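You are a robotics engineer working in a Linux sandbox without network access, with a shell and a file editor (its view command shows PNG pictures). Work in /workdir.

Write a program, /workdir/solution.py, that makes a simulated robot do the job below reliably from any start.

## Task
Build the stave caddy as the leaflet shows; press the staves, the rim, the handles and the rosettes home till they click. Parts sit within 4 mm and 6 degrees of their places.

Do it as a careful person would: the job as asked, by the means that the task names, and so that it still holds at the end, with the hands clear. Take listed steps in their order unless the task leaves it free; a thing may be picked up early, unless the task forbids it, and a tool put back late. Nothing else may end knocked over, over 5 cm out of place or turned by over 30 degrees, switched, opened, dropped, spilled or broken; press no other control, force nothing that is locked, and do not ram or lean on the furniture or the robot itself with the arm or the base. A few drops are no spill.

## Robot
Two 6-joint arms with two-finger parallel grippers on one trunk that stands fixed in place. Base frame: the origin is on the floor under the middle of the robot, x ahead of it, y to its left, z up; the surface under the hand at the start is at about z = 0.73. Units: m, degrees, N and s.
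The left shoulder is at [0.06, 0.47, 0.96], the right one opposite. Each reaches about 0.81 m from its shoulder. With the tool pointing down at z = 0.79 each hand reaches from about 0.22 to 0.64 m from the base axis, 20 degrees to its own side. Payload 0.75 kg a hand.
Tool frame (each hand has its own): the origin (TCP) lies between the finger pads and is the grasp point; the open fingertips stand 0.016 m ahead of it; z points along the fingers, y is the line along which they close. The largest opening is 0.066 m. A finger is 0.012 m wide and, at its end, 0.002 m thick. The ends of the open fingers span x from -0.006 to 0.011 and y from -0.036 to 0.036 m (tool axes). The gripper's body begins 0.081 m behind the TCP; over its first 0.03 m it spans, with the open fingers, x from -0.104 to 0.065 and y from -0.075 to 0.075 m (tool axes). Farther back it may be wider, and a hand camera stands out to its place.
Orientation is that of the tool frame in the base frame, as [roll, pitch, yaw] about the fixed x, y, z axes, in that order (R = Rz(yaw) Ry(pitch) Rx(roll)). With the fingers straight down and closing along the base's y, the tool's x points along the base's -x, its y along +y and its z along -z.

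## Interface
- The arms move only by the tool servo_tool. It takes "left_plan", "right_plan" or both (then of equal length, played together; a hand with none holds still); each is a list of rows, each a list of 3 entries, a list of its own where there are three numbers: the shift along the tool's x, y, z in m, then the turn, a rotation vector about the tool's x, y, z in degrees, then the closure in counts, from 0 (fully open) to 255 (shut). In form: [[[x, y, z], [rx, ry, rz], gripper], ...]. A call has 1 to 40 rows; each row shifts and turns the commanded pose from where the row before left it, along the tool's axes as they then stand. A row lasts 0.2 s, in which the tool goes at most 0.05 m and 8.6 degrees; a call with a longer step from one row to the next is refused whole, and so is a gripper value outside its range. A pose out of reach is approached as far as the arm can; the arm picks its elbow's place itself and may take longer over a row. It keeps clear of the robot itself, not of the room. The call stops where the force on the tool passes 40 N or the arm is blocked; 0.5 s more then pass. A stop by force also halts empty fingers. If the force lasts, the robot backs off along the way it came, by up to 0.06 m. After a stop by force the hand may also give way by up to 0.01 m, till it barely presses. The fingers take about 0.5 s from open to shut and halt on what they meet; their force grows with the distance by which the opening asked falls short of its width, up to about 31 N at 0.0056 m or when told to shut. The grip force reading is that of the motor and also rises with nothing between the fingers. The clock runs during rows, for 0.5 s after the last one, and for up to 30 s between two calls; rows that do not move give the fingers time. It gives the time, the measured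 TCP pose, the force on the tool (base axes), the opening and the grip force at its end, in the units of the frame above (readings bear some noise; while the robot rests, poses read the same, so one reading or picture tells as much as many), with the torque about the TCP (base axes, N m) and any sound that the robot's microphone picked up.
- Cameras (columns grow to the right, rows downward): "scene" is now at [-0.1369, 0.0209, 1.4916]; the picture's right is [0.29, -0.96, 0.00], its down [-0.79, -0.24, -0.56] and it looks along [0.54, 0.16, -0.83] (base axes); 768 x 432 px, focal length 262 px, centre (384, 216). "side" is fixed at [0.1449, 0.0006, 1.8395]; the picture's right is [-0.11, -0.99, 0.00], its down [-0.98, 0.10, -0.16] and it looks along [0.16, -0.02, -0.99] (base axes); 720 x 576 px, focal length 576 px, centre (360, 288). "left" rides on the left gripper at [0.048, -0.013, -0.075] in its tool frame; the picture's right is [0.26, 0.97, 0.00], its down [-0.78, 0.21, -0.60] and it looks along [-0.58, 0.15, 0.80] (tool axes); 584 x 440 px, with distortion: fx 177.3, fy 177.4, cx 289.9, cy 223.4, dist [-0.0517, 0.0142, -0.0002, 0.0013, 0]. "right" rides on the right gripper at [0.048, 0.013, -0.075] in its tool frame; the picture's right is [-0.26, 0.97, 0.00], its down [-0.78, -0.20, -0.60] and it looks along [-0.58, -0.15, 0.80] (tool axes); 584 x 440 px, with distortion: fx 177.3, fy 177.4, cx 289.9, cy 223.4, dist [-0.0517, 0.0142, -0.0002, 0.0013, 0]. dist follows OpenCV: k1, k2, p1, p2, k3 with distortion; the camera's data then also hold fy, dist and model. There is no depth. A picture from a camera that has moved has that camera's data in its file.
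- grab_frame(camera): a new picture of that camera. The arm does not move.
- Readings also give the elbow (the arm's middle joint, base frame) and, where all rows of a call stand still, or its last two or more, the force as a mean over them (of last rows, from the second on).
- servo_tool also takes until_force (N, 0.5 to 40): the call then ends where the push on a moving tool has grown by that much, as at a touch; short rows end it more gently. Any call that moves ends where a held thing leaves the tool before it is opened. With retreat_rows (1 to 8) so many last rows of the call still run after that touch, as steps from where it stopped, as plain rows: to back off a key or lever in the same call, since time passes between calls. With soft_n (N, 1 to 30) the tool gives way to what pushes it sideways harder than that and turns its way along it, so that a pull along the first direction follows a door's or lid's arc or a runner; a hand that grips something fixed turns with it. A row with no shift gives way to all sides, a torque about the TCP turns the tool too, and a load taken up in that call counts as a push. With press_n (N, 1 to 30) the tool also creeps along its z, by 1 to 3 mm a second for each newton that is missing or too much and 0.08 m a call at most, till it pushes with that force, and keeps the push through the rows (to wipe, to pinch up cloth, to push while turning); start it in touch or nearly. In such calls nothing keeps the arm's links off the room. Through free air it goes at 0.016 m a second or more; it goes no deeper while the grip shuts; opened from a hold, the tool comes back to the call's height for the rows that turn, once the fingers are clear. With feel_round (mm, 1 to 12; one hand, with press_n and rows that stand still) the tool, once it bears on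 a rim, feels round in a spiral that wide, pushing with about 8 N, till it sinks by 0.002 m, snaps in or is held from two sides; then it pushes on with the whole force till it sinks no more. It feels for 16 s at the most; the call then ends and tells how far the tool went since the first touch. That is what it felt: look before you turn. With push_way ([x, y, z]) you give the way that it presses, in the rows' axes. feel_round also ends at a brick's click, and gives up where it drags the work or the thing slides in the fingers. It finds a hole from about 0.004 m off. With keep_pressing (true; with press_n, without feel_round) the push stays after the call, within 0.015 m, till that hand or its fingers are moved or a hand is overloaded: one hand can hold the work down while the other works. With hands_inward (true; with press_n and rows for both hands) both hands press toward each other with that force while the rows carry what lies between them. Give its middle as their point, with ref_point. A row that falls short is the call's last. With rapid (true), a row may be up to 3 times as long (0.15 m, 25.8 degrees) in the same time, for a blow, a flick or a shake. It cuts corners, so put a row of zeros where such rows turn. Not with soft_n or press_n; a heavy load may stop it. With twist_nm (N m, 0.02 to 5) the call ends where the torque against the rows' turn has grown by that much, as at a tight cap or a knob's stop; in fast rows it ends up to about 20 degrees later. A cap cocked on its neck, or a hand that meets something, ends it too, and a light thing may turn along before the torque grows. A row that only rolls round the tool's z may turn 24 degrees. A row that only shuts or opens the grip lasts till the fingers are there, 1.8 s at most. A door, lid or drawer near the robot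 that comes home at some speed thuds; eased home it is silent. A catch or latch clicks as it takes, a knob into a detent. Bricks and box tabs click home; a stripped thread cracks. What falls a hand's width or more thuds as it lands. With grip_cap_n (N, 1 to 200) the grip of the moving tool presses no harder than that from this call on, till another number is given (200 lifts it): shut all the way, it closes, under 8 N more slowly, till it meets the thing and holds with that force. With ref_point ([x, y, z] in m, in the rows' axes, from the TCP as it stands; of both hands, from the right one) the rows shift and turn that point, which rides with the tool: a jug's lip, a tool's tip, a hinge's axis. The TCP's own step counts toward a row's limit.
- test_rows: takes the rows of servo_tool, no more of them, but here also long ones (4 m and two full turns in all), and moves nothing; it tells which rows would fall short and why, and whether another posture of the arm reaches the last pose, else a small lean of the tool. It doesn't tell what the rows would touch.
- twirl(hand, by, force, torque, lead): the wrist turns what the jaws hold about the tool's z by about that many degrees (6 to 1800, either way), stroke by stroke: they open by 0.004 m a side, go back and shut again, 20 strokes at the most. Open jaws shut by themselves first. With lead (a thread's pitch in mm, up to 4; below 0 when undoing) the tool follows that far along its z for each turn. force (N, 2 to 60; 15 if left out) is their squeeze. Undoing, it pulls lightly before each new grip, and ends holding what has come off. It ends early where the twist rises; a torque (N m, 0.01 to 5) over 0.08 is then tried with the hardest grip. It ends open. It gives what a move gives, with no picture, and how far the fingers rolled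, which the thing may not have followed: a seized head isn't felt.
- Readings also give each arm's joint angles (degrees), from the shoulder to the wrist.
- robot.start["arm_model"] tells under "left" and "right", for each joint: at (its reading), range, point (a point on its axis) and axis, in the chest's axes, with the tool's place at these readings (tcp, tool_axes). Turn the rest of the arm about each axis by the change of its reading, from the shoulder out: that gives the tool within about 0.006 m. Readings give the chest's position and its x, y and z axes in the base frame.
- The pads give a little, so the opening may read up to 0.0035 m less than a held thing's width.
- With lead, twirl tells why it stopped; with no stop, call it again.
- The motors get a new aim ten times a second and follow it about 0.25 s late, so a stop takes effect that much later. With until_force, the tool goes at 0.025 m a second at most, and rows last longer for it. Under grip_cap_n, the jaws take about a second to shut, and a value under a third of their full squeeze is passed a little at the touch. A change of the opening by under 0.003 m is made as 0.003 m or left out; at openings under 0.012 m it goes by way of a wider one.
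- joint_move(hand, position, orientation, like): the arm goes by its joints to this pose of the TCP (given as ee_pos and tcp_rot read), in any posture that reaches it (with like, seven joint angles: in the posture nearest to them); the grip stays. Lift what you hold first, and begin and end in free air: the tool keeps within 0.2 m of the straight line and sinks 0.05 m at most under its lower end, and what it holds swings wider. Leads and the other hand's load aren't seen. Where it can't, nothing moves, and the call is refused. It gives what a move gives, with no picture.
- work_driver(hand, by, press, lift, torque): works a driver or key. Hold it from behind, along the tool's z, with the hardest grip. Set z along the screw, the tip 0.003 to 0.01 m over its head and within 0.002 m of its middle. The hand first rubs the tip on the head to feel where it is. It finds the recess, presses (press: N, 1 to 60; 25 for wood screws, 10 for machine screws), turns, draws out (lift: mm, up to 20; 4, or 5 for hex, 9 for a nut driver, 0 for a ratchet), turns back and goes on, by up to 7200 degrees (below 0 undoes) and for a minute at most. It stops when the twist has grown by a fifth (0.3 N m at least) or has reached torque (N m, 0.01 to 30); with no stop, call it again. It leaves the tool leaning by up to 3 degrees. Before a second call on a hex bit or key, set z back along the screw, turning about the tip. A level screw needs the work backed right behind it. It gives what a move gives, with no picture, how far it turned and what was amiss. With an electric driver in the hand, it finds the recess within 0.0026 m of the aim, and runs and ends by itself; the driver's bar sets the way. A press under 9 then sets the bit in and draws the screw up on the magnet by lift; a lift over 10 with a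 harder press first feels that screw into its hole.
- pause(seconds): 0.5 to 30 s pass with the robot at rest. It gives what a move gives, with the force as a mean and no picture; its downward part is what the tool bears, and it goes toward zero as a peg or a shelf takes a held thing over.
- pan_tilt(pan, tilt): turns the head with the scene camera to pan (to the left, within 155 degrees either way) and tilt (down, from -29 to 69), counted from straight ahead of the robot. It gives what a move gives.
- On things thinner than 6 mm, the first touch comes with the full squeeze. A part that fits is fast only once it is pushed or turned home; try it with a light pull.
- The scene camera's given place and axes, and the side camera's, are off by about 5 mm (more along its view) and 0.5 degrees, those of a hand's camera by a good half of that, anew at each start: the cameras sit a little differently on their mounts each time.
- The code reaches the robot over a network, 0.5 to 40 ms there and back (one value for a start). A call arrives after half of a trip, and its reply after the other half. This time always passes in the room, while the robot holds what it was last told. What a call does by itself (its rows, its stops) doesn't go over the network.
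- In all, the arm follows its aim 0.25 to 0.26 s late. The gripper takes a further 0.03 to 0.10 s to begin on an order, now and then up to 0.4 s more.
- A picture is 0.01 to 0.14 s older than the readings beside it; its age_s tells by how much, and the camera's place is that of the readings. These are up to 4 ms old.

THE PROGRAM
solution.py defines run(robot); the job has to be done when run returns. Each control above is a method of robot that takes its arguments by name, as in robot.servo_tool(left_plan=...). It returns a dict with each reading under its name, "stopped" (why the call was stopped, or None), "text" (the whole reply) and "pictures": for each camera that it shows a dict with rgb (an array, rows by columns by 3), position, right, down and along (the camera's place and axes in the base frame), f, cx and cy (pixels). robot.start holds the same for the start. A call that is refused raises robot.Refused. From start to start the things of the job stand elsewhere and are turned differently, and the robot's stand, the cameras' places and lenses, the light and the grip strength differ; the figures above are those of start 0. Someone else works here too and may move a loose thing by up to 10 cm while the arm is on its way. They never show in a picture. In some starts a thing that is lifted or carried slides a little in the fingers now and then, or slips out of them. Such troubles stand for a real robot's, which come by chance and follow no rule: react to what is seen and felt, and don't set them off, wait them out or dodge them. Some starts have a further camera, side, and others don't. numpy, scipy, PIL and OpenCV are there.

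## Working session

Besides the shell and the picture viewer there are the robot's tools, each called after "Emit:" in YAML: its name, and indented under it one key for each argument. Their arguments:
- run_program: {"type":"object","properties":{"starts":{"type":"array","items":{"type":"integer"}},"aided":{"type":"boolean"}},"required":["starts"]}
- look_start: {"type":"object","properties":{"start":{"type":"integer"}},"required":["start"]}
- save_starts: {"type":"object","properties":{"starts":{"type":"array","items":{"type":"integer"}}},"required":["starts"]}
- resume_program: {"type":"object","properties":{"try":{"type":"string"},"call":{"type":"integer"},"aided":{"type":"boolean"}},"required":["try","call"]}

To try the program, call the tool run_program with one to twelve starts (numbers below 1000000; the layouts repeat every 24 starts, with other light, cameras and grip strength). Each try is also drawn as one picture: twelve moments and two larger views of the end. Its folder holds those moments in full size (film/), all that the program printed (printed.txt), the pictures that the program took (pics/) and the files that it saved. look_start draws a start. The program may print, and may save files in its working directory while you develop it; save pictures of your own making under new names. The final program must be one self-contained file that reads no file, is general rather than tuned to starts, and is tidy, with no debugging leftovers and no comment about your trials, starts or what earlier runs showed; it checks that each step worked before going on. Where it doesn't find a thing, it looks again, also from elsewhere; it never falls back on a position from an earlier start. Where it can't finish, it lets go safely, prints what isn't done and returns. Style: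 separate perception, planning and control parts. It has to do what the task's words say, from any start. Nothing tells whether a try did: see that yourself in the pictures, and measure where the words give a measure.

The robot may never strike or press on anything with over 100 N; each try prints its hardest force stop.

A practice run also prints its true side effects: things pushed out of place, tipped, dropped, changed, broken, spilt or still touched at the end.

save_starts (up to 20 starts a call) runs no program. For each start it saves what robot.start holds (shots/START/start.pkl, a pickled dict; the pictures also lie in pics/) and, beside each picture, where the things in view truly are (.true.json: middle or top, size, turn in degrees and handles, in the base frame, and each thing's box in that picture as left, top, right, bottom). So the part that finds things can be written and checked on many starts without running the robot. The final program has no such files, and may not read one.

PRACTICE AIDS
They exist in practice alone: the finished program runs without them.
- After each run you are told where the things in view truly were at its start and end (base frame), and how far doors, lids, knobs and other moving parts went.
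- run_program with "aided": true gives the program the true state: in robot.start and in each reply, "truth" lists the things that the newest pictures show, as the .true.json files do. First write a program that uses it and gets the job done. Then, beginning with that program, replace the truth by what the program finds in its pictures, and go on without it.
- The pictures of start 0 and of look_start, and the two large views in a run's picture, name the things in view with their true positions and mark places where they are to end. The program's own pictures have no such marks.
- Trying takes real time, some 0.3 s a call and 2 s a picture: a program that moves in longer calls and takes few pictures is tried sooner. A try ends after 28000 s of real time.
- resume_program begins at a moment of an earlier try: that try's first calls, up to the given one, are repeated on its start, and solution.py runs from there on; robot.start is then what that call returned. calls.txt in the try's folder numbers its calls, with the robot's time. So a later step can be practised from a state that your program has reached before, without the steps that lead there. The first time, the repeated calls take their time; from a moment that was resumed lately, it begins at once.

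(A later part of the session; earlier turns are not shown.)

```bash
cd /workdir/dev; cat src/82_top* src/90_run* src/70_job*
```

```text
    # The rim

    def fit_on_rim(self):
        self.persist(self.right, self.take_rim, self.put_rim, self.rim_sits)
        self.rimmed = True

    def take_rim(self, arm):
        rim = self.seek_rim()
        easy, grip, rim, _ = best_transfer(arm.chain, rim_grips(), 0.04, (either_way(rim), self.tray_blocks(), 0.1),
                                           (either_way(self.rim_seat()), [], 0.05))
        note("rim grip", rim[:3, 3] / MM, easy, 180 - tilt_of(grip), grip[:3, 3] / MM)
        arm.travel(shifted(rim @ grip, 0.05 * UP), self.floor, 0.05)
        seen, backing = fit_rim(arm.look(), rim, (6, 6, 3, 1, 1, 3))
        note("rim again", (seen - rim)[:3, 3] / MM, tilt_of(seen), backing)
        if backing < 0.5:
            raise Trouble("the rim is no longer where it was")
        self.close_on(arm, seen, grip, 0.04, 0.014, RIM_BODY)
        self.lift_clear(arm)

    def put_rim(self, arm):
        hand = inverse(arm.load)
        aside = pose((-0.04 * hand[:3, 0] - 2.1 * hand[:3, 3]) * [1, 1, 0])
        seat = easiest(arm.chain, [seat @ hand for seat in either_way(self.rim_seat())], arm.width) @ arm.load
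        view = self.hover(arm, [shifted(seat, 0.04 * UP) @ aside])
        load, backing = fit_load(view, arm.tool, arm.load, rim_outline)
        if backing < 0.5:
            self.put_back(arm)
            raise Trouble("the rim is not to be seen in the fingers")
        arm.load = load
        self.confirm_caddy(arm, arm.past_load(view))
        tool = turned_like(self.rim_seat(RIM_THICKNESS), seat) @ inverse(load)
        arm.move(shifted(tool, 0.025 * UP), shifted(tool, 0.005 * UP))
        self.push_home(arm, tool, load[:3, 3], 4.5 * MM, 0.036)
        arm.rise(0.035)

    def rim_sits(self, arm):
        """Whether the rim is on the staves; if it has not clicked yet, both fingertips press it home."""
        for _ in range(3):
            arm.closure = 0
            view = self.look_at(arm, self.rim_seat()[:3, 3], 0.16) or arm.look()
            guesses = [self.rim_seat(), self.rim_seat(6 * MM)] + rim_guesses(view, self.rim_seat()[:2, 3], 0.2, STAVE_TOP)
            rim, backing = max((fit_rim(view, guess, (4, 4, 4, 2, 2, 2)) for guess in guesses), key=lambda fit: fit[1])
            note("rim on", (rim - self.rim_seat())[:3, 3] / MM, tilt_of(rim), backing, self.clicked)
            if backing < 0.6 or rim[2, 3] > STAVE_TOP + 9 * MM or tilt_of(rim) > 5:
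                return False
            self.places["base"] = turned_like(levelled(rim, BASE_TOP), self.places["base"])
            if self.clicked:
                return True
            plans = [(grip_at(rim[:3, 3], rim[:3, :3] @ hand_down(yaw, lean), lowest_corner(lean)), lean)
                     for yaw in (0, 180) for lean in range(-24, 41, 8)]
            tool, lean = max(plans, key=lambda plan: ease(arm.chain, plan[0], OPEN, lift=0.03) - abs(plan[1]) / 100)
            arm.travel(shifted(tool, 8 * MM * UP), self.floor, OPEN)
            arm.settle(shifted(tool, 6 * MM * UP), lowest_corner(lean), within=MM)
            arm.move(shifted(tool, -2 * MM * UP), stride=0.003, free=False)
            if not self.clicked:
                arm.press(tool, lowest_corner(lean), 31, STAVE_TOP - 6 * MM)
            arm.rise(0.03)
        return self.clicked or rim[2, 3] < STAVE_TOP + 2 * MM

    # The handles

    def fit_on_handles(self):
        for self.seat in sorted(HANDLE_SEATS, key=lambda seat: -(self.rim_seat() @ seat)[0, 3]):
            self.persist(self.right, self.take_handle, self.put_handle, self.handle_sits)
            self.handles.append(self.seat)
            self.on_rim.append(apply(self.seat, HANDLE_BODY))
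            checkpoint(self, "handle")

    def take_handle(self, arm):
        handle = self.seek_handle()
        easy, grip, handle, _ = best_transfer(arm.chain, handle_grips(), 0.03, (either_way(handle), [], 0.06),
                                              (either_way(self.rim_seat() @ self.seat), [], 0.06))
        note("handle grip", easy, 180 - tilt_of(grip))
        arm.travel(shifted(handle @ grip, 0.055 * UP), self.floor, 0.03)
        self.close_on(arm, handle, grip, 0.03, 0.045, [HANDLE_BODY])
        arm.rise(0.025)

    def put_handle(self, arm):
        self.floor = TOP_HEIGHT
        view = self.hover(arm, either_way(self.rim_seat(0.06) @ self.seat))
        self.confirm_caddy(arm, arm.past_load(view))
        hovering = arm.tool @ arm.load
        arm.move(turned_like(self.rim_seat(0.06) @ self.seat, hovering) @ inverse(arm.load))
        arm.move(turned_like(self.rim_seat(0.018) @ self.seat, hovering) @ inverse(arm.load))
        close = arm.look()
        self.spot_caddy(arm.past_load(close))
        arm.load = sight_held_handle([view, close], arm.tool, arm.load)
        tool = turned_like(self.rim_seat(HANDLE_PEG) @ self.seat, hovering) @ inverse(arm.load)
        self.push_home(arm, tool, arm.load[:3, 3], 4 * MM, 0.026)
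        arm.rise(0.055)

    def handle_sits(self, arm):
        """Whether a handle stands in its holes; one that has not clicked yet is pressed home."""
        for _ in range(3):
            arm.closure = 0
            view = self.seek_caddy(arm)
            seat = self.rim_seat() @ self.seat
            shares = [handle_shows(view, shifted(seat, above * UP)) for above in (0, 5 * MM)]
            note("handle on", shares, self.clicked)
            if self.clicked or max(shares) < 0.4:
                return self.clicked
            top = apply(seat, (HANDLE_TOP + 4 * MM) * UP)
            bore = self.tap_home(arm, top, top, self.caddy_blocks(), 9 * MM)
        return self.clicked or bore

    # The rosettes

    def fit_on_rosettes(self):
        for self.hole in ROSETTE_HOLES:
            self.persist(self.right, self.take_rosette, self.put_rosette, self.rosette_sits)
            self.on_rim.append(ROSETTE_BODY + self.hole - ROSETTE_PIN * UP)
            checkpoint(self, "rosette")

    def rosette_place(self, above):
        """The pose of a rosette whose pin ends so far above the mouth of its hole."""
        return self.rim_seat(above) @ pose(self.hole)

    def take_rosette(self, arm):
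        rosette = self.seek_rosette()
        ways = [way for way in any_way(rosette) if abs(way[2, 1]) < 0.1]
        blocks = self.tray_blocks() + self.caddy_blocks() + [Block(pose(), (1, 1), TRAY)]
        easy, grip, rosette, _ = best_transfer(arm.chain, rosette_grips(), 0.042, (ways, blocks, 0.06),
                                               (any_way(self.rosette_place(-ROSETTE_PIN)), self.caddy_blocks(), 0.06))
        note("rosette grip", easy, 180 - tilt_of(grip), 180 - tilt_of(rosette @ grip))
        arm.travel(shifted(rosette @ grip, 0.035 * UP), self.floor, 0.05)
        face = apply(rosette, ROSETTE_FACE * UP)
        seen, likeness = fit_rosette([arm.look()], rosette)
        shift = apply(seen, ROSETTE_FACE * UP) - face
        note("rosette again", shift / MM, tilt_of(seen), likeness)
        if likeness < 0.25 or np.linalg.norm(shift) > 0.012 or abs(tilt_of(seen) - tilt_of(rosette)) > 10:
            raise Trouble("the rosette is no longer where it was")
        self.close_on(arm, shifted(rosette, shift), grip, 0.042, 0.014, [ROSETTE_BODY])
        if arm.width < 0.016:
            arm.grip(0.042)
            raise Trouble("the rosette has tipped in the fingers")
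        arm.rise(0.03)

    def put_rosette(self, arm):
        tools = [place @ inverse(arm.load) for place in any_way(self.rosette_place(-ROSETTE_PIN))]
        rotation = easiest(arm.chain, tools, 0.04, self.caddy_blocks())[:3, :3]

        def held_at(above):
            return grip_at(self.rosette_place(above)[:3, 3], rotation, arm.load[:3, 3])

        arm.travel(held_at(0.05), self.crossing(arm))
        self.confirm_caddy(arm, arm.past_load(arm.look()))
        arm.move(held_at(0.05), held_at(0.009))
        view = arm.look()
        self.spot_caddy(arm.past_load(view))
        load, backing = sight_held_rosette(view, arm.tool, arm.load)
        if backing < 0.45:
            self.put_back(arm)
            raise Trouble("the rosette is not to be seen in the fingers")
        arm.load = load
        self.push_home(arm, held_at(0), arm.load[:3, 3], 3 * MM, 0.04)
        arm.rise(0.03)

    def rosette_sits(self, arm):
        """Whether a rosette is in its hole; one that has not clicked yet is pressed home."""
        for _ in range(3):
            arm.closure = 0
            view = self.seek_caddy(arm)
            seat = self.rosette_place(-ROSETTE_PIN)
            seen = find_rosettes(view, seat[:2, 3], 0.03, seat[2, 3])
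            note("rosette on", [(s - seat)[:3, 3] / MM for s in seen], self.clicked)
            if self.clicked or not seen:
                return self.clicked
            top = apply(seat, (HEART_TOP + 3 * MM) * UP)
            bore = self.tap_home(arm, top, top, self.caddy_blocks(), 9 * MM)
        return self.clicked or bore

    def withdraw(self):
        """Sets down what is still held and takes both hands clear."""
        for arm, step in itertools.product((self.left, self.right), (self.back_off, self.put_back, self.park)):
            if step != self.put_back or arm.holds:
                with contextlib.suppress(Trouble, arm.robot.Refused):
                    step(arm)


def run(robot):
    job = Job(robot)
    steps = [("finding the kit", job.get_ready), ("bringing the base within reach", job.centre_base), ("the pad", job.lay_pad),
             ("the staves", job.set_staves), ("the bands", job.slip_on_bands), ("the rim", job.fit_on_rim),
             ("the handles", job.fit_on_handles), ("the rosettes", job.fit_on_rosettes)]
    for done, (name, step) in enumerate(steps):
        try:
            step()
        except (Trouble, robot.Refused) as trouble:
            print("Stopped, as %s. Not done: %s." % (trouble, ", ".join(name for name, _ in steps[done:])))
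            break
    else:
        print("The caddy is built.")
    job.withdraw()


# ======================================================================================
# The job: what is known of the table, and finding things on it
# ======================================================================================

# Distance, turn, lean and side lean of the views in which an arm learns its offsets.
LEARNING_VIEWS = [(0.22, 0, 0, 0), (0.21, -45, 10, 0), (0.21, 0, 10, -22), (0.21, 45, 10, 0), (0.21, 0, 10, 22),
                  (0.24, 0, 35, 0), (0.28, 20, 0, 0)]
PLATE_HEIGHTS = {"base": BASE_TOP, "rim": TRAY + RIM_THICKNESS}
MIDDLE_SPOTS = [(x, y) for y in (0.0, 0.12, -0.12) for x in (0.44, 0.32, 0.55)]
LEFT_SPOTS = [(0.43, 0.28), (0.33, 0.22), (0.53, 0.2), (0.56, 0.38), (0.33, 0.4), (0.25, 0.28), (0.45, 0.48), (0.62, 0.28)]
RIGHT_SPOTS = [(0.33, -0.22), (0.25, -0.25), (0.43, -0.25), (0.33, -0.4), (0.45, -0.42), (0.23, -0.42), (0.33, -0.1),
               (0.55, -0.3), (0.55, -0.48), (0.33, -0.58)]


class Scout:
    """Looks for the parts with the hands' cameras and remembers where they are."""

    def __init__(self, robot):
        self.left, self.right = Arm(robot, "left"), Arm(robot, "right")
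        self.records, self.outlines, self.table_views = [], {}, []
        self.places, self.rosettes = {}, []
        self.looks, self.layers, self.rimmed, self.handles = 0, 0, False, []
        self.floor, self.on_rim = SAFE_HEIGHT, []
        self.standing = np.zeros(len(STAVE_HOLES), bool)
        self.racked = np.ones(len(RACK_PLACES), bool)

    def home(self, arm):
        return pose((0.33, -0.36 * arm.chain.side, 1.0), hand_down(20 * arm.chain.side))

    def park(self, arm):
        if gap(arm.target, self.home(arm))[0] > 0.02:
            arm.travel(self.home(arm), 0.94)

    def look_at(self, arm, target, *how):
        """Pictures the target; None if the arm cannot get such a view."""
        floor = self.crossing(arm)
        tool = viewpoint(arm.chain, np.asarray(target, float), *how, floor=floor)
        if tool is None:
            return None
        arm.travel(tool, floor)
        return arm.past_load(arm.look())

    def crossing(self, arm):
        """The height at which a hand, with what it holds, clears all that is on the table."""
        return max(self.floor, self.floor - FINGERTIP - 5 * MM + arm.overhang())

    def sweep(self, arm, spots):
        """Overviews of these spots of the table, one after the other."""
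        for (x, y), turn in zip(spots, itertools.cycle((0, -30, 25))):
            view = self.look_at(arm, (x, y, TRAY), 0.3, turn)
            if view is not None:
                yield view, (x, y)

    def near(self, arm, place, spots):
        """Views of a place: two close ones, then overviews about it and of other spots."""
        for _ in range(2):
            self.looks += 1
            turn = (0, 30, -30)[self.looks % 3]
            view = self.look_at(arm, place - (0, 0.12 * arm.chain.side * arm.holds, 0), 0.22, turn)
            if view is not None:
                yield view, place[:2]
        around = [place[:2] + shift for shift in ((0, 0), (0.08, 0), (0, 0.1), (0, -0.1))]
        yield from self.sweep(arm, around + spots)

    def learn(self, arm, name, spots, views):
        """Finds a plate and pictures it from several sides, for the arm's calibration."""
        z, taken = PLATE_HEIGHTS[name], []
        for view, _ in self.sweep(arm, spots):
            taken.append(view)
            sighting = sight_plates(view, z).get(name)
            if sighting:
                break
        else:
            raise Trouble("the %s is not to be seen" % name)
        self.records.append((arm.chain, name, z, sighting))
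        for how in views:
            view = self.look_at(arm, sighting.plate[:3, 3], *how)
            if view is not None:
                taken.append(view)
                found = sight_plates(view, z).get(name)
                if found:
                    sighting = found
                    self.records.append((arm.chain, name, z, found))
        if arm.chain not in self.outlines:
            arm.chain.mount_error, self.outlines[arm.chain] = sight_fingers(arm.chain, taken)
        plates = calibrate(self.records, self.outlines)
        for (_, kind, height, _), plate in zip(self.records, plates):
            self.places[kind] = levelled(plate, height)
        self.table_views += [(arm.chain, view) for view in taken]
        for chain, view in self.table_views:
            view.camera = chain.true_pose(view.joints) @ chain.mount()

    def get_ready(self):
        """Calibrates both arms on the base and the rim, and finds the stave rack."""
        for arm in (self.left, self.right):
            arm.jump(self.home(arm))
        self.learn(self.left, "base", MIDDLE_SPOTS, LEARNING_VIEWS)
        self.park(self.left)
        self.learn(self.right, "base", [self.places["base"][:2, 3]] + MIDDLE_SPOTS, LEARNING_VIEWS)
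        self.learn(self.right, "rim", RIGHT_SPOTS, LEARNING_VIEWS[:4])
        self.seek_rack()
        for _, view in self.table_views[-4:]:
            self.note_rosettes(view)

    def seek_rack(self):
        """Finds the stave rack, starting behind the rim."""
        for spot in [self.places["rim"][:2, 3] + (0.2, -0.07), (0.5, -0.3), (0.6, -0.3), (0.5, -0.4), (0.5, -0.2)]:
            views = [self.look_at(self.right, (*spot, 0.78), 0.24, turn, 15) for turn in (-25, 25)]
            views = [view for view in views if view is not None]
            if views:
                rack, scores = find_rack(views, spot)
                note("rack", rack[:2, 3], scores)
                if np.median(scores) > 0.15:
                    self.places["rack"] = rack
                    self.note_rosettes(views[0])
                    return
        raise Trouble("the staves are not to be seen")

    def note_rosettes(self, view):
        """Notes the rosettes that a view shows on or about the right tray, and returns them."""
        seen = find_rosettes(view, apply(self.places["rack"], TRAY_MIDDLE), 0.26, TRAY)
        self.rosettes = seen + [old for old in self.rosettes if all(gap(old, new)[0] > 0.02 for new in seen)]
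        return seen

    def layer_height(self, more=0):
        return BASE_TOP + (self.layers + more) * BAND_HEIGHT

    def rim_seat(self, above=0.0):
        return levelled(self.places["base"], STAVE_TOP + above)

    def caddy_guesses(self, view):
        """Poses at which the view may show the base, beginning with the known one."""
        known = self.places["base"]
        yield known
        if self.rimmed:
            yield from rim_guesses(view, known[:2, 3], 0.22, STAVE_TOP)
        yield from find_pads(view, known[:2, 3], 0.2, BASE_TOP)
        if self.layers:
            yield from band_guesses(view, known[:2, 3], 0.25, self.layer_height(-1))
        sighting = sight_plates(view, BASE_TOP, least=7).get("base")
        if sighting:
            yield sighting.plate

    def spot_caddy(self, view):
        """Notes the base's pose if the view shows it; returns whether it does."""
        known, fits = self.places["base"], []
        for guess in self.caddy_guesses(view):
            guess = turned_like(levelled(guess, BASE_TOP), known)
            if self.rimmed:
                rim = levelled(guess, STAVE_TOP)
                hidden = view.behind([apply(rim, body) for body in self.on_rim])
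                fits.append((*fit_rim(hidden, rim, (5, 5, 1.5, 0.3, 0.3, 3)), None))
            else:
                fits.append(fit_caddy(view, guess, self.standing, self.layers))
            if fits[-1][1] > 0.72:
                break
        place, backing, each = max(fits, key=lambda fit: fit[1])
        note("caddy", (place - known)[:3, 3] / MM, wrap(yaw_of(place) - yaw_of(known)), [f[1] for f in fits], each)
        if backing > 0.53:
            self.places["base"], self.marks = levelled(place, BASE_TOP), each
        return backing > 0.53

    def seek_caddy(self, arm):
        """Finds the base where it was, or else near by; returns the view that shows it."""
        middle = self.places["base"][:3, 3] + 0.06 * self.rimmed * UP
        for view, _ in self.near(arm, middle, MIDDLE_SPOTS):
            if self.spot_caddy(view):
                return view
        raise Trouble("the base is not to be seen")

    def seek_pad(self):
        """Finds the pad in two views that agree, and notes the rosettes that they show."""
        arm = self.right
        start = self.places["pad"] if "pad" in self.places else self.places["rack"] @ flat_pose(-0.2, -0.09, 0, 0)
        for view, spot in self.near(arm, start[:3, 3], RIGHT_SPOTS + MIDDLE_SPOTS):
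            for pad in find_pads(view, spot, 0.25, TRAY, ANY_LEVEL):
                second = self.look_at(arm, pad[:3, 3], 0.19, -25)
                for again in find_pads(second, pad[:2, 3], 0.1, pad[2, 3], ANY_LEVEL) if second else []:
                    if np.linalg.norm((again - pad)[:2, 3]) < 0.012:
                        self.places["pad"] = fit_pad([view, second], again, ANY_LEVEL)[0]
                        self.note_rosettes(view)
                        return self.places["pad"]
        raise Trouble("the pad is not to be seen")

    def seek_band(self, colour):
        """Finds a band in two views that agree, and notes the other bands that they show."""
        arm = self.left
        start = self.places[colour][:3, 3] if colour in self.places else np.array([*LEFT_SPOTS[0], TRAY])
        for view, spot in self.near(arm, start, LEFT_SPOTS + MIDDLE_SPOTS):
            band = self.note_bands(view, spot).get(colour)
            second = None if band is None else self.look_at(arm, band[:3, 3], 0.22, -25)
            again = second and self.note_bands(second, band[:2, 3]).get(colour)
            if again is not None and gap(turned_like(again, band), band)[0] < 0.012:
                self.places[colour] = fit_band([view, second], again)[0]
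                return self.places[colour]
        raise Trouble("the %s band is not to be seen" % colour)

    def note_bands(self, view, middle):
        """Notes the loose bands that a view shows, and returns them by colour."""
        found = {colour: place for colour, place in find_bands(view, middle, 0.28, TRAY).items()
                 if gap(place, self.places["base"])[0] > 0.08}
        self.places.update(found)
        return found

    def seek_rim(self):
        for view, _ in self.near(self.right, self.places["rim"][:3, 3], RIGHT_SPOTS + MIDDLE_SPOTS):
            sighting = sight_plates(view, PLATE_HEIGHTS["rim"]).get("rim")
            if sighting:
                self.places["rim"] = levelled(sighting.plate, sighting.plate[2, 3])
                return self.places["rim"]
        raise Trouble("the rim is not to be seen")

    def seek_handle(self):
        """Finds a handle in its rack."""
        slots = [self.places["rack"] @ slot for slot in HANDLE_SLOTS]
        for view, _ in self.near(self.right, (self.places["rack"] @ HANDLE_RACK)[:3, 3], []):
            self.note_rosettes(view)
            for slot in slots:
                note("handle?", handle_shows(view, slot))
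                if handle_shows(view, slot) > 0.5:
                    return slot
        raise Trouble("no handle is to be seen")

    def seek_rosette(self):
        """Finds a loose rosette in two views that agree."""
        arm = self.right
        start = self.rosettes[0][:3, 3] if self.rosettes else apply(self.places["rack"], TRAY_MIDDLE)
        for view, _ in self.near(arm, start, RIGHT_SPOTS + MIDDLE_SPOTS):
            for rosette in self.note_rosettes(view):
                second = self.look_at(arm, rosette[:3, 3], 0.2, -30, 15)
                for again in find_rosettes(second, rosette[:2, 3], 0.04, TRAY) if second else []:
                    place, likeness = fit_rosette([view, second], again, 6)
                    note("rosette", place[:3, 3] / MM, tilt_of(place), yaw_of(place), likeness)
                    if likeness > 0.36 and place[2, 3] < TRAY + 0.025:
                        self.rosettes = [other for other in self.rosettes if gap(other, place)[0] > 0.025]
                        return place
        raise Trouble("no rosette is to be seen")

    def band_blocks(self):
        """The bands that wait for their turn."""
        return [Block(self.places[colour], np.add(BAND_HALF, BAND_WALL / 2), TRAY + BAND_HEIGHT, BAND_CORNER, BAND_WALL)
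                for colour in BANDS[self.layers + 1:] if colour in self.places]

    def tray_blocks(self, without=None):
        """What stands on the right tray, but for the stave in one slot."""
        rack = self.places["rack"]
        blocks = [Block(rack, (0.035, 0.112), TRAY + RACK_HEIGHT), Block(rack @ ROSETTE_RACK, (0.012, 0.045), TRAY + 0.014),
                  Block(rack @ HANDLE_RACK, (0.047, 0.039), TRAY + (0.013 if len(self.handles) == 2 else 0.055))]
        blocks += [post(apply(rack, RACK_PLACES[slot]), STAVE_RADIUS, TRAY + STAVE_LENGTH)
                   for slot in np.flatnonzero(self.racked) if slot != without]
        return blocks + [post(rosette[:3, 3], ROSETTE_RADIUS, rosette[2, 3] + HEART_TOP) for rosette in self.rosettes]

    def caddy_blocks(self):
        """The caddy with its rim, and its handles."""
        rim = self.rim_seat()
        return [Block(rim, (0.072, 0.056), STAVE_TOP - 0.008)] + [Block(rim @ seat, (0.04, 0.005), STAVE_TOP + HANDLE_TOP)
                                                                  for seat in self.handles]

    def stave_blocks(self):
        return [post(hole, STAVE_RADIUS, STAVE_TOP) for hole in apply(self.places["base"], STAVE_HOLES[self.standing])]
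```

```bash
cd /workdir/dev; cat src/50_control* src/60_plan*
```

```text
# ======================================================================================
# Control
# ======================================================================================

STIFFNESS = np.array([43.0, 265.0, 227.0, 10.4, 37.0, 10.4])
# How far each joint's aim lies beyond the joint while it turns down (first row) or up;
# for the shoulder, per metre of reach.
TRAILS = np.array([[-0.27, -4.0, -0.8, -0.15, -0.3, -0.25], [0.27, -1.1, 0.0, 0.15, -0.05, 0.25]])
OPEN = 66 * MM


def closure_for(width):
    return int(round(np.clip(255 * (1 - width / OPEN), 0, 255)))


class Arm:
    """Drives one arm to true poses, allowing for the sag and the friction of its soft joints."""

    def __init__(self, robot, name):
        self.robot, self.name, self.chain = robot, name, Chain(name)
        self.closure, self.clicks, self.hooking = 0, 0, None
        self.load, self.load_bodies, self.taken_at = np.eye(4), [cuboid(0, 0, 0, 0)], None
        self.take(robot.start)
        self.assume(self.joints)
        self.trails, self.run_up = TRAILS.copy(), np.zeros(6)

    def take(self, reply):
        rotation = Rotation.from_euler("xyz", reply[self.name + "_tcp_rot"], degrees=True).as_matrix()
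        self.joints = self.chain.solve(pose(reply[self.name + "_ee_pos"], rotation))
        self.width = reply[self.name + "_width"]
        self.force = np.array(reply[self.name + "_wrist_force"], float)
        self.reply = reply
        self.listen(reply)

    def listen(self, reply):
        self.clicks += sum(str(reply.get("heard")).count(sound) for sound in ("snap", "click"))

    def assume(self, aim):
        """Takes it that the robot's command stands at these joint aims."""
        self.aim, self.command = np.array(aim), self.chain.forward(aim)
        self.goal, self.trail = self.joints.copy(), aim - self.joints
        self.strain, self.side_push = np.zeros(6), np.zeros(3)

    @property
    def tool(self):
        return self.chain.true_pose(self.joints)

    @property
    def target(self):
        return self.chain.true_pose(self.goal)

    @property
    def holds(self):
        """Whether something keeps the fingers apart, or has been hooked between them at their present closure."""
        return self.closure == self.hooking or self.width > OPEN * (1 - self.closure / 255) + 2.5 * MM

    def at(self, point):
        """Where a point of the tool is."""
        return apply(self.tool, point)

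    def overhang(self):
        """How far below the TCP a held part may reach."""
        corners = apply(self.load, np.vstack(self.load_bodies)) if self.holds else np.zeros((1, 3))
        return np.linalg.norm(corners[:, ::2], axis=1).max()

    def loading(self, q):
        """Scale of each joint's trail: the shoulder's grows with the reach."""
        wrist = self.chain.links(q)[1][4]
        return np.array([1, np.linalg.norm((wrist - self.chain.shoulder)[:2]), 1, 1, 1, 1])

    def jump(self, tool):
        """Goes to a pose by the joints, after which the robot's aim is known exactly."""
        q = self.chain.joints_for(tool)
        aim = self.chain.forward(q)
        angles = Rotation.from_matrix(aim[:3, :3]).as_euler("xyz", degrees=True)
        self.take(self.robot.joint_move(hand=self.name, position=aim[:3, 3].tolist(), orientation=angles.tolist(),
                                        like=np.insert(q, 2, 0.0).tolist()))
        self.assume(q)

    def rows_to(self, aim, eased):
        """Rows that take the robot's command to these joint aims; eased rows slow down towards the end."""
        start, end = self.command, self.chain.forward(aim)
        distance, angle = gap(start, end)
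        count = int(max(distance / 0.047, angle / 8.2)) + 1
        shares = list(np.arange(1, count + 1) / count)
        while eased and (1 - ([0] + shares)[-2]) * (distance + angle * 2 * MM) > 1.5 * MM:
            shares.insert(-1, (1 + ([0] + shares)[-2]) / 2)
        rows = []
        for share in shares:
            step = inverse(self.command) @ blend(start, end, share)
            shift, turn = np.round(step[:3, 3], 4), np.round(to_rotvec(step[:3, :3]), 2)
            rows.append([shift.tolist(), turn.tolist(), self.closure])
            self.command = self.command @ pose(shift, from_rotvec(turn))
        self.aim = np.array(aim)
        return rows

    def send(self, aims, rest=1, **options):
        """Plays these joint aims as rows and waits for some rows more."""
        rows = [row for k, aim in enumerate(aims) for row in self.rows_to(aim, k == len(aims) - 1)]
        rows += [[[0, 0, 0], [0, 0, 0], self.closure]] * rest
        for first in range(0, len(rows), 40):
            self.take(self.robot.servo_tool(**{self.name + "_plan": rows[first:first + 40]}, **options))
            if "left the tool" in str(self.reply["stopped"]):
                self.hooking = None
            if self.reply["stopped"]:
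                self.assume(self.joints + self.trail)
                raise Trouble("the %s arm was stopped: %s" % (self.name, self.reply["stopped"]))
            if "out of reach" in self.reply["text"]:
                self.assume(self.joints + self.trail)
                raise Trouble("the %s arm fell short" % self.name)

    def aims_along(self, waypoints, stride):
        """Joint aims for straight lines through the waypoints, each ahead of its joint by the trail."""
        aims, start = [], self.target
        self.run_up = np.zeros(6)
        for end in waypoints:
            distance, angle = gap(start, end)
            count = int(max(distance / stride, angle / 7.5)) + 1
            for k in range(count):
                q = self.chain.joints_for(blend(start, end, (k + 1) / count))
                step = q - self.goal
                self.run_up = np.where(step * self.run_up > 0, self.run_up + step, step)
                wanted = np.where(step > 0, self.trails[1], self.trails[0]) * self.loading(q)
                self.trail = self.trail + (wanted - self.trail) * np.clip(np.abs(self.run_up) / 0.05 - 0.5, 0, 1)
                self.goal = q
                aims.append(q + self.trail)
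            start = end
        return aims

    def move(self, *waypoints, stride=0.04, rest=1, free=True):
        """Moves through the waypoints; in free air, learns the trails from where it has got to."""
        self.send(self.aims_along(waypoints, stride), rest)
        if free:
            self.goal, self.trail = self.joints.copy(), self.aim - self.joints
            loading = self.loading(self.goal)
            surprise = np.clip(self.trail / loading - self.trails, -1, 1) * np.clip(2 * loading, 0, 1) ** 4
            self.trails += 0.35 * surprise * [self.run_up < -0.07, self.run_up > 0.07]

    def travel(self, tool, height, width=None):
        """Rises to a height, crosses over without winding up the wrist, and comes down to a pose."""
        start, end = (shifted(m, max(height - m[2, 3], 0) * UP) for m in (self.target, tool))
        first, last = self.chain.solve(start), self.chain.solve(end)
        count = int(np.abs(last - first).max() / 20) + 1
        over = [pose(blend(start, end, share)[:3, 3], self.chain.forward(first + share * (last - first))[:3, :3])
                for share in np.arange(1, count) / count]
        if width is not None:
            if gap(start, self.target)[0] > MM:
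                self.move(start, rest=0, free=False)
            self.closure = closure_for(width)
        self.move(start, *over, end, tool)

    def settle(self, tool, point=(0, 0, 0), within=0.7 * MM, tries=5):
        """Moves until a point of the tool is where this pose puts it."""
        for _ in range(tries):
            distance = np.linalg.norm(self.at(point) - apply(tool, point))
            if distance < within and gap(self.tool, tool)[1] < 0.7:
                break
            self.move(tool, stride=0.01)

    def grip(self, width):
        self.closure, self.hooking = closure_for(width), None
        self.send([], rest=4)

    def bear(self, tool, point, newtons, stride=0.008):
        """Takes a point of the tool to a place, at whatever height it bears, and pushes it down there.

        The aims trail as on a way down, and are strained beyond the joints so that the push is
        straight; what the point then misses sideways is made up for in the next push.
        """
        place = apply(tool, point)
        tool, start = shifted(tool, UP * (self.at(point) - place)), self.target
        self.goal = self.chain.joints_for(shifted(start, (tool[2, 3] - start[2, 3] + 2 * MM) * UP))
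        aims = np.array(self.aims_along([tool], stride))
        aims = np.vstack([aims, aims[-1]])
        levers = self.chain.levers(self.goal + self.chain.offsets, place)
        strain = np.degrees(levers @ (self.side_push - newtons * UP) / STIFFNESS)
        if not self.strain.any():
            aims = np.vstack([aims, aims[-1], aims[-1]])
        strains, self.strain = np.linspace(self.strain, strain, len(aims) + 1)[1:], strain
        self.send(aims + strains)
        miss = (place - self.at(point)) * [1, 1, 0]
        wanted = self.side_push + 0.6 * np.linalg.solve(levers.T / STIFFNESS @ levers, miss) * [1, 1, 0]
        axes = spin(2, bearing(place - self.chain.shoulder))
        self.side_push = axes @ np.clip(wanted @ axes, -6, 6)

    def relax(self):
        """Stops pushing and stays where it is."""
        aim = self.joints + self.trails.mean(0) * self.loading(self.joints)
        self.send(np.linspace(self.aim, aim, 3)[1:])
        self.assume(aim)

    def press(self, tool, point, most, lowest, highest=np.inf):
        """Pushes down at a pose, harder and harder, until a click.

        It ends without one at the most force, when the point has sunk below the lowest height,
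        or when a fair push leaves it above the highest.
        """
        clicks, pushed = self.clicks, []
        for newtons in np.arange(6, most + 13, 3.5):
            self.bear(tool, point, newtons)
            pushed.append((newtons, *((self.at(point) - apply(tool, point)) / MM).round(1), round(self.force[2], 1)))
            height = self.at(point)[2]
            if self.clicks > clicks or height < lowest or self.force[2] > (most if height < highest else 9):
                break
        note("press", len(pushed), np.array(pushed[0]), np.array(pushed[-1]), self.clicks - clicks)
        self.relax()

    def rise(self, height, stride=0.012):
        self.move(shifted(self.target, height * UP), stride=stride, free=False)

    def past_load(self, view):
        """The view without what the held part hides."""
        return view.behind([apply(self.tool @ self.load, body) for body in self.load_bodies if self.holds])

    def look(self):
        reply = self.robot.grab_frame(camera=self.name)
        self.listen(reply)
        view = View(reply["pictures"][self.name], self.tool @ self.chain.mount(), self.joints.copy(), self.width)
        mask_fingers(view, self.chain.mount())
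        return view


# ======================================================================================
# Planning
# ======================================================================================

SAFE_HEIGHT, TOP_HEIGHT = 0.875, 0.91
FINGERTIP = 16.6 * MM
# Cross-sections of a finger: z, the span of x, and the span of y from its inner face (mm).
FINGER_SECTIONS = np.array([(16.6, -6, 6, 0, 2), (5, -7, 10, 0, 7), (-10, -12, 14, 2, 14), (-26, -18, 18, 4, 22),
                            (-45, -25, 27, 6, 30), (-65, -30, 27, 6, 42)])
# The gripper's rail, its camera and what stands out behind: spans of x, y and z (mm).
BODY_BOXES = [((-30, 30), (-75, 75), (-111, -81)), ((0, 68), (-36, 36), (-120, -72)),
              ((-104, 0), (-36, 36), (-120, -81)), ((-45, 45), (-45, 45), (-220, -120))]


@functools.lru_cache(None)
def hand_points(width):
    """Points on the surface of a hand with this opening, in the tool frame."""
    points = []
    for z in np.r_[np.linspace(16.6, -14, 9), -20, -26, -35, -45, -55, -65]:
        x0, x1, y0, y1 = (np.interp(-z, -FINGER_SECTIONS[:, 0], column) for column in FINGER_SECTIONS.T[1:])
        ring = [(x0, y0), (x0, (y0 + y1) / 2), (0.5 * x0, y1), (0, y1), (0.5 * x1, y1), (x1, (y0 + y1) / 2), (x1, y0), (0, y0)]
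        points += [(x, side * (y + width / MM / 2), z) for x, y in ring for side in (-1, 1)]
    for box in BODY_BOXES:
        points += itertools.product(*(np.linspace(low, high, int((high - low) / 16) + 2) for low, high in box))
    return np.array(points) * MM


class Block:
    """Something to keep clear of: an upright prism with rounded corners, hollow if it has a wall."""

    def __init__(self, place, half, top, radius=0.0, wall=None):
        self.inward, self.half, self.top, self.radius, self.wall = inverse(place), half, top, radius, wall

    def distance(self, points):
        local = apply(self.inward, points)
        aside = box_distance(local[..., 0], local[..., 1], *self.half, self.radius)
        if self.wall:
            aside = np.abs(aside + self.wall / 2) - self.wall / 2
        above = points[..., 2] - self.top
        return np.hypot(np.maximum(aside, 0), np.maximum(above, 0)) + np.minimum(np.maximum(aside, above), 0)


def post(point, radius, top):
    return Block(pose(point), (radius, radius), top, radius)


PLATFORM_EDGE = 0.183
PLATFORM = Block(pose(), (PLATFORM_EDGE, 0.7), 0.845)


def clearance(tool, width, blocks):
    points = apply(tool, hand_points(width))
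    return min(block.distance(points).min() for block in [PLATFORM, *blocks])


def ease(chain, tool, width, blocks=(), lift=0.0):
    """How well a pose suits the arm, also when lifted: up to 1 with reach and room to spare, below 0 without."""
    reach = min(chain.margin(tool), chain.margin(shifted(tool, lift * UP)), 10) / 10
    if reach < -1:
        return reach - 10
    room = min(clearance(tool, width, blocks) / (6 * MM), 1)
    return 0.8 * min(reach, room) + 0.1 * (reach + room)


def best_transfer(chain, grips, width, starts, ends):
    """The easiest way to take a part from one place to another.

    grips are tool poses in the part's frame, each with a price. starts and ends each hold the part's
    poses that are as good as one another, the blocks there and the lift needed.
    Returns the ease, the grip and the part's poses at the start and at the end.
    """
    plans = []
    for grip, price in grips:
        chosen = [max(((ease(chain, place @ grip, width, blocks, lift) - 0.05 * twist(chain, place @ grip), place)
                       for place in places), key=lambda choice: choice[0]) for places, blocks, lift in (starts, ends)]
        eases = [choice[0] for choice in chosen]
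        plans.append((0.8 * min(eases) + 0.1 * sum(eases) - price, grip, chosen[0][1], chosen[1][1]))
    return max(plans, key=lambda plan: plan[0])


def twist(chain, tool):
    """How far the wrist is rolled, in quarter turns."""
    return np.abs(chain.solve(tool)[[3, 5]]).sum() / 90


def either_way(place):
    return [place, place @ flat_pose(0, 0, 0, 180)]


def any_way(place):
    return [place @ flat_pose(0, 0, 0, yaw) for yaw in range(0, 360, 10)]


def grip_at(place, rotation, point):
    """The tool pose with this rotation that has a point of the tool at a place."""
    return pose(place - rotation @ point, rotation)


def lowest_corner(lean):
    """The fingertips' lowest point in a hand that leans."""
    return np.array([6 * MM * np.clip(lean / 3, -1, 1), 0, FINGERTIP])


def viewpoint(chain, target, distance, turn=0.0, lean=0.0, side=0.0, floor=SAFE_HEIGHT):
    """A tool pose from which the camera has the target in its clear view; None if there is none."""
    out = bearing(target - chain.shoulder)
    for back, extra in itertools.product((0, 0.03, 0.06, 0.1), sorted(range(-32, 60, 4), key=lambda e: abs(e - 1))):
        rotation = from_rotvec(side * heading(out)) @ hand_down(out + turn, lean + extra, out)
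        eye = target - (distance + back) * rotation @ unit([-0.1, 0, 1])
        tool = pose(eye - rotation @ chain.mount()[:3, 3], rotation)
        if tool[2, 3] > floor and eye[0] > 0.2 and chain.margin(tool) > 3:
            return tool
    return None


def work_spot(points, room, base):
    """Where both arms reach the base best, and a spot farther out for turning it on the way."""
    labels, _ = ndimage.label(room > 0.04)
    own = labels == labels.ravel()[np.linalg.norm((points - base[:3, 3])[..., :2], axis=-1).argmin()]

    def nearest(ideal, wanted):
        cost = np.linalg.norm(points[..., :2] - ideal, axis=-1) + 3 * np.maximum(wanted - room, 0) + ~own
        return flat_pose(*points.reshape(-1, 3)[cost.argmin(), :2], BASE_TOP, -10)

    spot = nearest((0.31, -0.02), 0.072)
    return spot, nearest(spot[:2, 3] + (0.09, 0), 0.088)


def plan_haul(chain, start, end):
    """Merit, grip and opening for hauling the base by two fingertips set into two of its holes."""
    plans = []
    for (a, b), lean in itertools.product(itertools.permutations(STAVE_HOLES, 2), (41, 36, 31)):
        width = round(np.linalg.norm(b - a) - 2 * MM, 4)
        if 0.03 < width < 0.06:
            grip = grip_at((a + b) / 2, hand_down(bearing(b - a) - 90, lean), lowest_corner(lean))
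            tools = [blend(start, end, share) @ grip for share in (0, 0.5, 1)]
            worst = min(ease(chain, tool, width, lift=0.03) for tool in tools)
            price = (41 - lean) / 40 + 0.3 * (width < 0.05) + 0.1 * max(twist(chain, tool) for tool in tools)
            plans.append((min(worst, 0.6) - price, grip, width))
    return max(plans, key=lambda plan: plan[0])


def pad_grips(shifts=(0, -12, 12, -24, 24), leans=range(-30, 31, 6)):
    """Grips across the pad's width, with the fingertips just above its underside."""
    return [(grip_at(np.array([x, 0, 3]) * MM, hand_down(0, lean), lowest_corner(lean)), abs(lean) / 150 + abs(x) / 100)
            for x in shifts for lean in leans]


def roomier_place(chain, pad, blocks):
    """A pose near by to which the pad can be slid, and at which it can be gripped."""
    def merit(change):
        end = moved(pad, change)
        swept = np.vstack([apply(blend(pad, end, share), PAD_CORE[0]) for share in (0.5, 1)])
        room = min(block.distance(swept).min() for block in blocks)
        easy = max(ease(chain, place @ grip, OPEN, blocks, 0.06) for place in either_way(end) for grip, _ in pad_grips([0], (-18, 0, 18)))
        return min(easy, 0.9) + min(room / 0.01 - 1, 0) - np.hypot(*change[:2]) / 200 - abs(change[2]) / 150

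    return moved(pad, max(itertools.product((0, 25, 50, 75), range(-60, 61, 30), range(-60, 61, 30)), key=merit))


def plan_slide(chain, start, end, blocks):
    """The grip for sliding the pad from one pose to another with both fingertips on its top."""
    grips = [grip_at(PAD_THICKNESS * UP, hand_down(yaw, lean), lowest_corner(lean))
             for yaw in range(0, 360, 15) for lean in range(-40, -9, 10)]
    return max(grips, key=lambda grip: sum(min(ease(chain, place @ grip, 0.036, blocks, 0.03), 0.9) - 0.15 * twist(chain, place @ grip)
                                           for place in (start, end)))


def band_grips():
    """Grips of a band's long wall that come between two staves and have its nearer end under the camera."""
    return [(grip_at(np.array([x, 48, -1]) * MM, hand_down(yaw, lean), lowest_corner(lean) * [0.5, 0, 1]), abs(lean) / 100)
            for x, yaw in ((-18, 0), (18, 180)) for lean in range(-32, 41, 8)]


def rim_grips():
    """Grips across a bar of the rim, rather a long one, with the fingertips just above its underside."""
    return [(grip_at(np.array([x, y, -9]) * MM, hand_down(yaw + back, lean), lowest_corner(lean)), abs(lean) / 100 + price)
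            for x, y, yaw, price in ((0, 40.5, 0, 0), (56, 0, 90, 0.5)) for back in (0, 180) for lean in range(-32, 41, 8)]


def handle_grips():
    """Grips of a handle's faces, with the fingertips just above its underside."""
    return [(grip_at(4 * MM * UP, hand_down(0, lean), lowest_corner(lean)), abs(lean) / 100) for lean in range(-24, 33, 8)]


def rosette_grips():
    """Grips across a rosette's petals."""
    return [(grip_at((ROSETTE_PIN + 3 * MM) * UP, hand_down(0, lean), lowest_corner(lean) * [0.5, 0, 1]), abs(lean) / 100)
            for lean in range(-24, 33, 8)]


def stave_grip(chain, stations):
    """Tool poses, with one lean, for holding a stave by its top; stations hold top, opening, blocks and lift."""
    plans = []
    for lean in range(10, 46, 5):
        chosen = []
        for top, width, blocks, lift in stations:
            tools = [(pose(top - 5 * MM * UP, hand_down(bearing(top - chain.shoulder) + turn, lean)), abs(turn) / 150)
                     for turn in range(-36, 37, 9)]
            chosen.append(max(((ease(chain, tool, width, blocks, lift) - price, tool) for tool, price in tools),
                              key=lambda choice: choice[0]))
        plans.append((min(choice[0] for choice in chosen) - abs(lean - 15) / 100, [choice[1] for choice in chosen]))
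    return max(plans, key=lambda plan: plan[0])


def easiest(chain, tools, width, blocks=(), lift=0.06):
    """Of some tool poses, the one that suits the arm best."""
    return max(tools, key=lambda tool: ease(chain, tool, width, blocks, lift) - 0.15 * twist(chain, tool))


def holding_pose(chain, top, load, blocks):
    """The tool pose for holding a stave upright with its top at a place."""
    tools = [flat_pose(*top - STAVE_LENGTH * UP, yaw) @ inverse(load) for yaw in range(0, 360, 9)]
    return easiest(chain, tools, 0.02, blocks, 0.11)


def tapping_pose(chain, point, blocks):
    """The tool pose for pressing on a point with the shut fingertips, and the point of the tool that presses."""
    out = bearing(point - chain.shoulder)
    plans = []
    for turn, lean in itertools.product(range(-60, 61, 15), range(0, 41, 8)):
        tip = lowest_corner(lean) * [0.6, 0, 1]
        tool = grip_at(point, hand_down(out + turn, lean), tip)
        easy = ease(chain, shifted(tool, 6 * MM * UP), 0.0, blocks, 0.03)
        plans.append((easy - 0.15 * twist(chain, tool) - lean / 150, tool, tip))
    return max(plans, key=lambda plan: plan[0])[1:]
```

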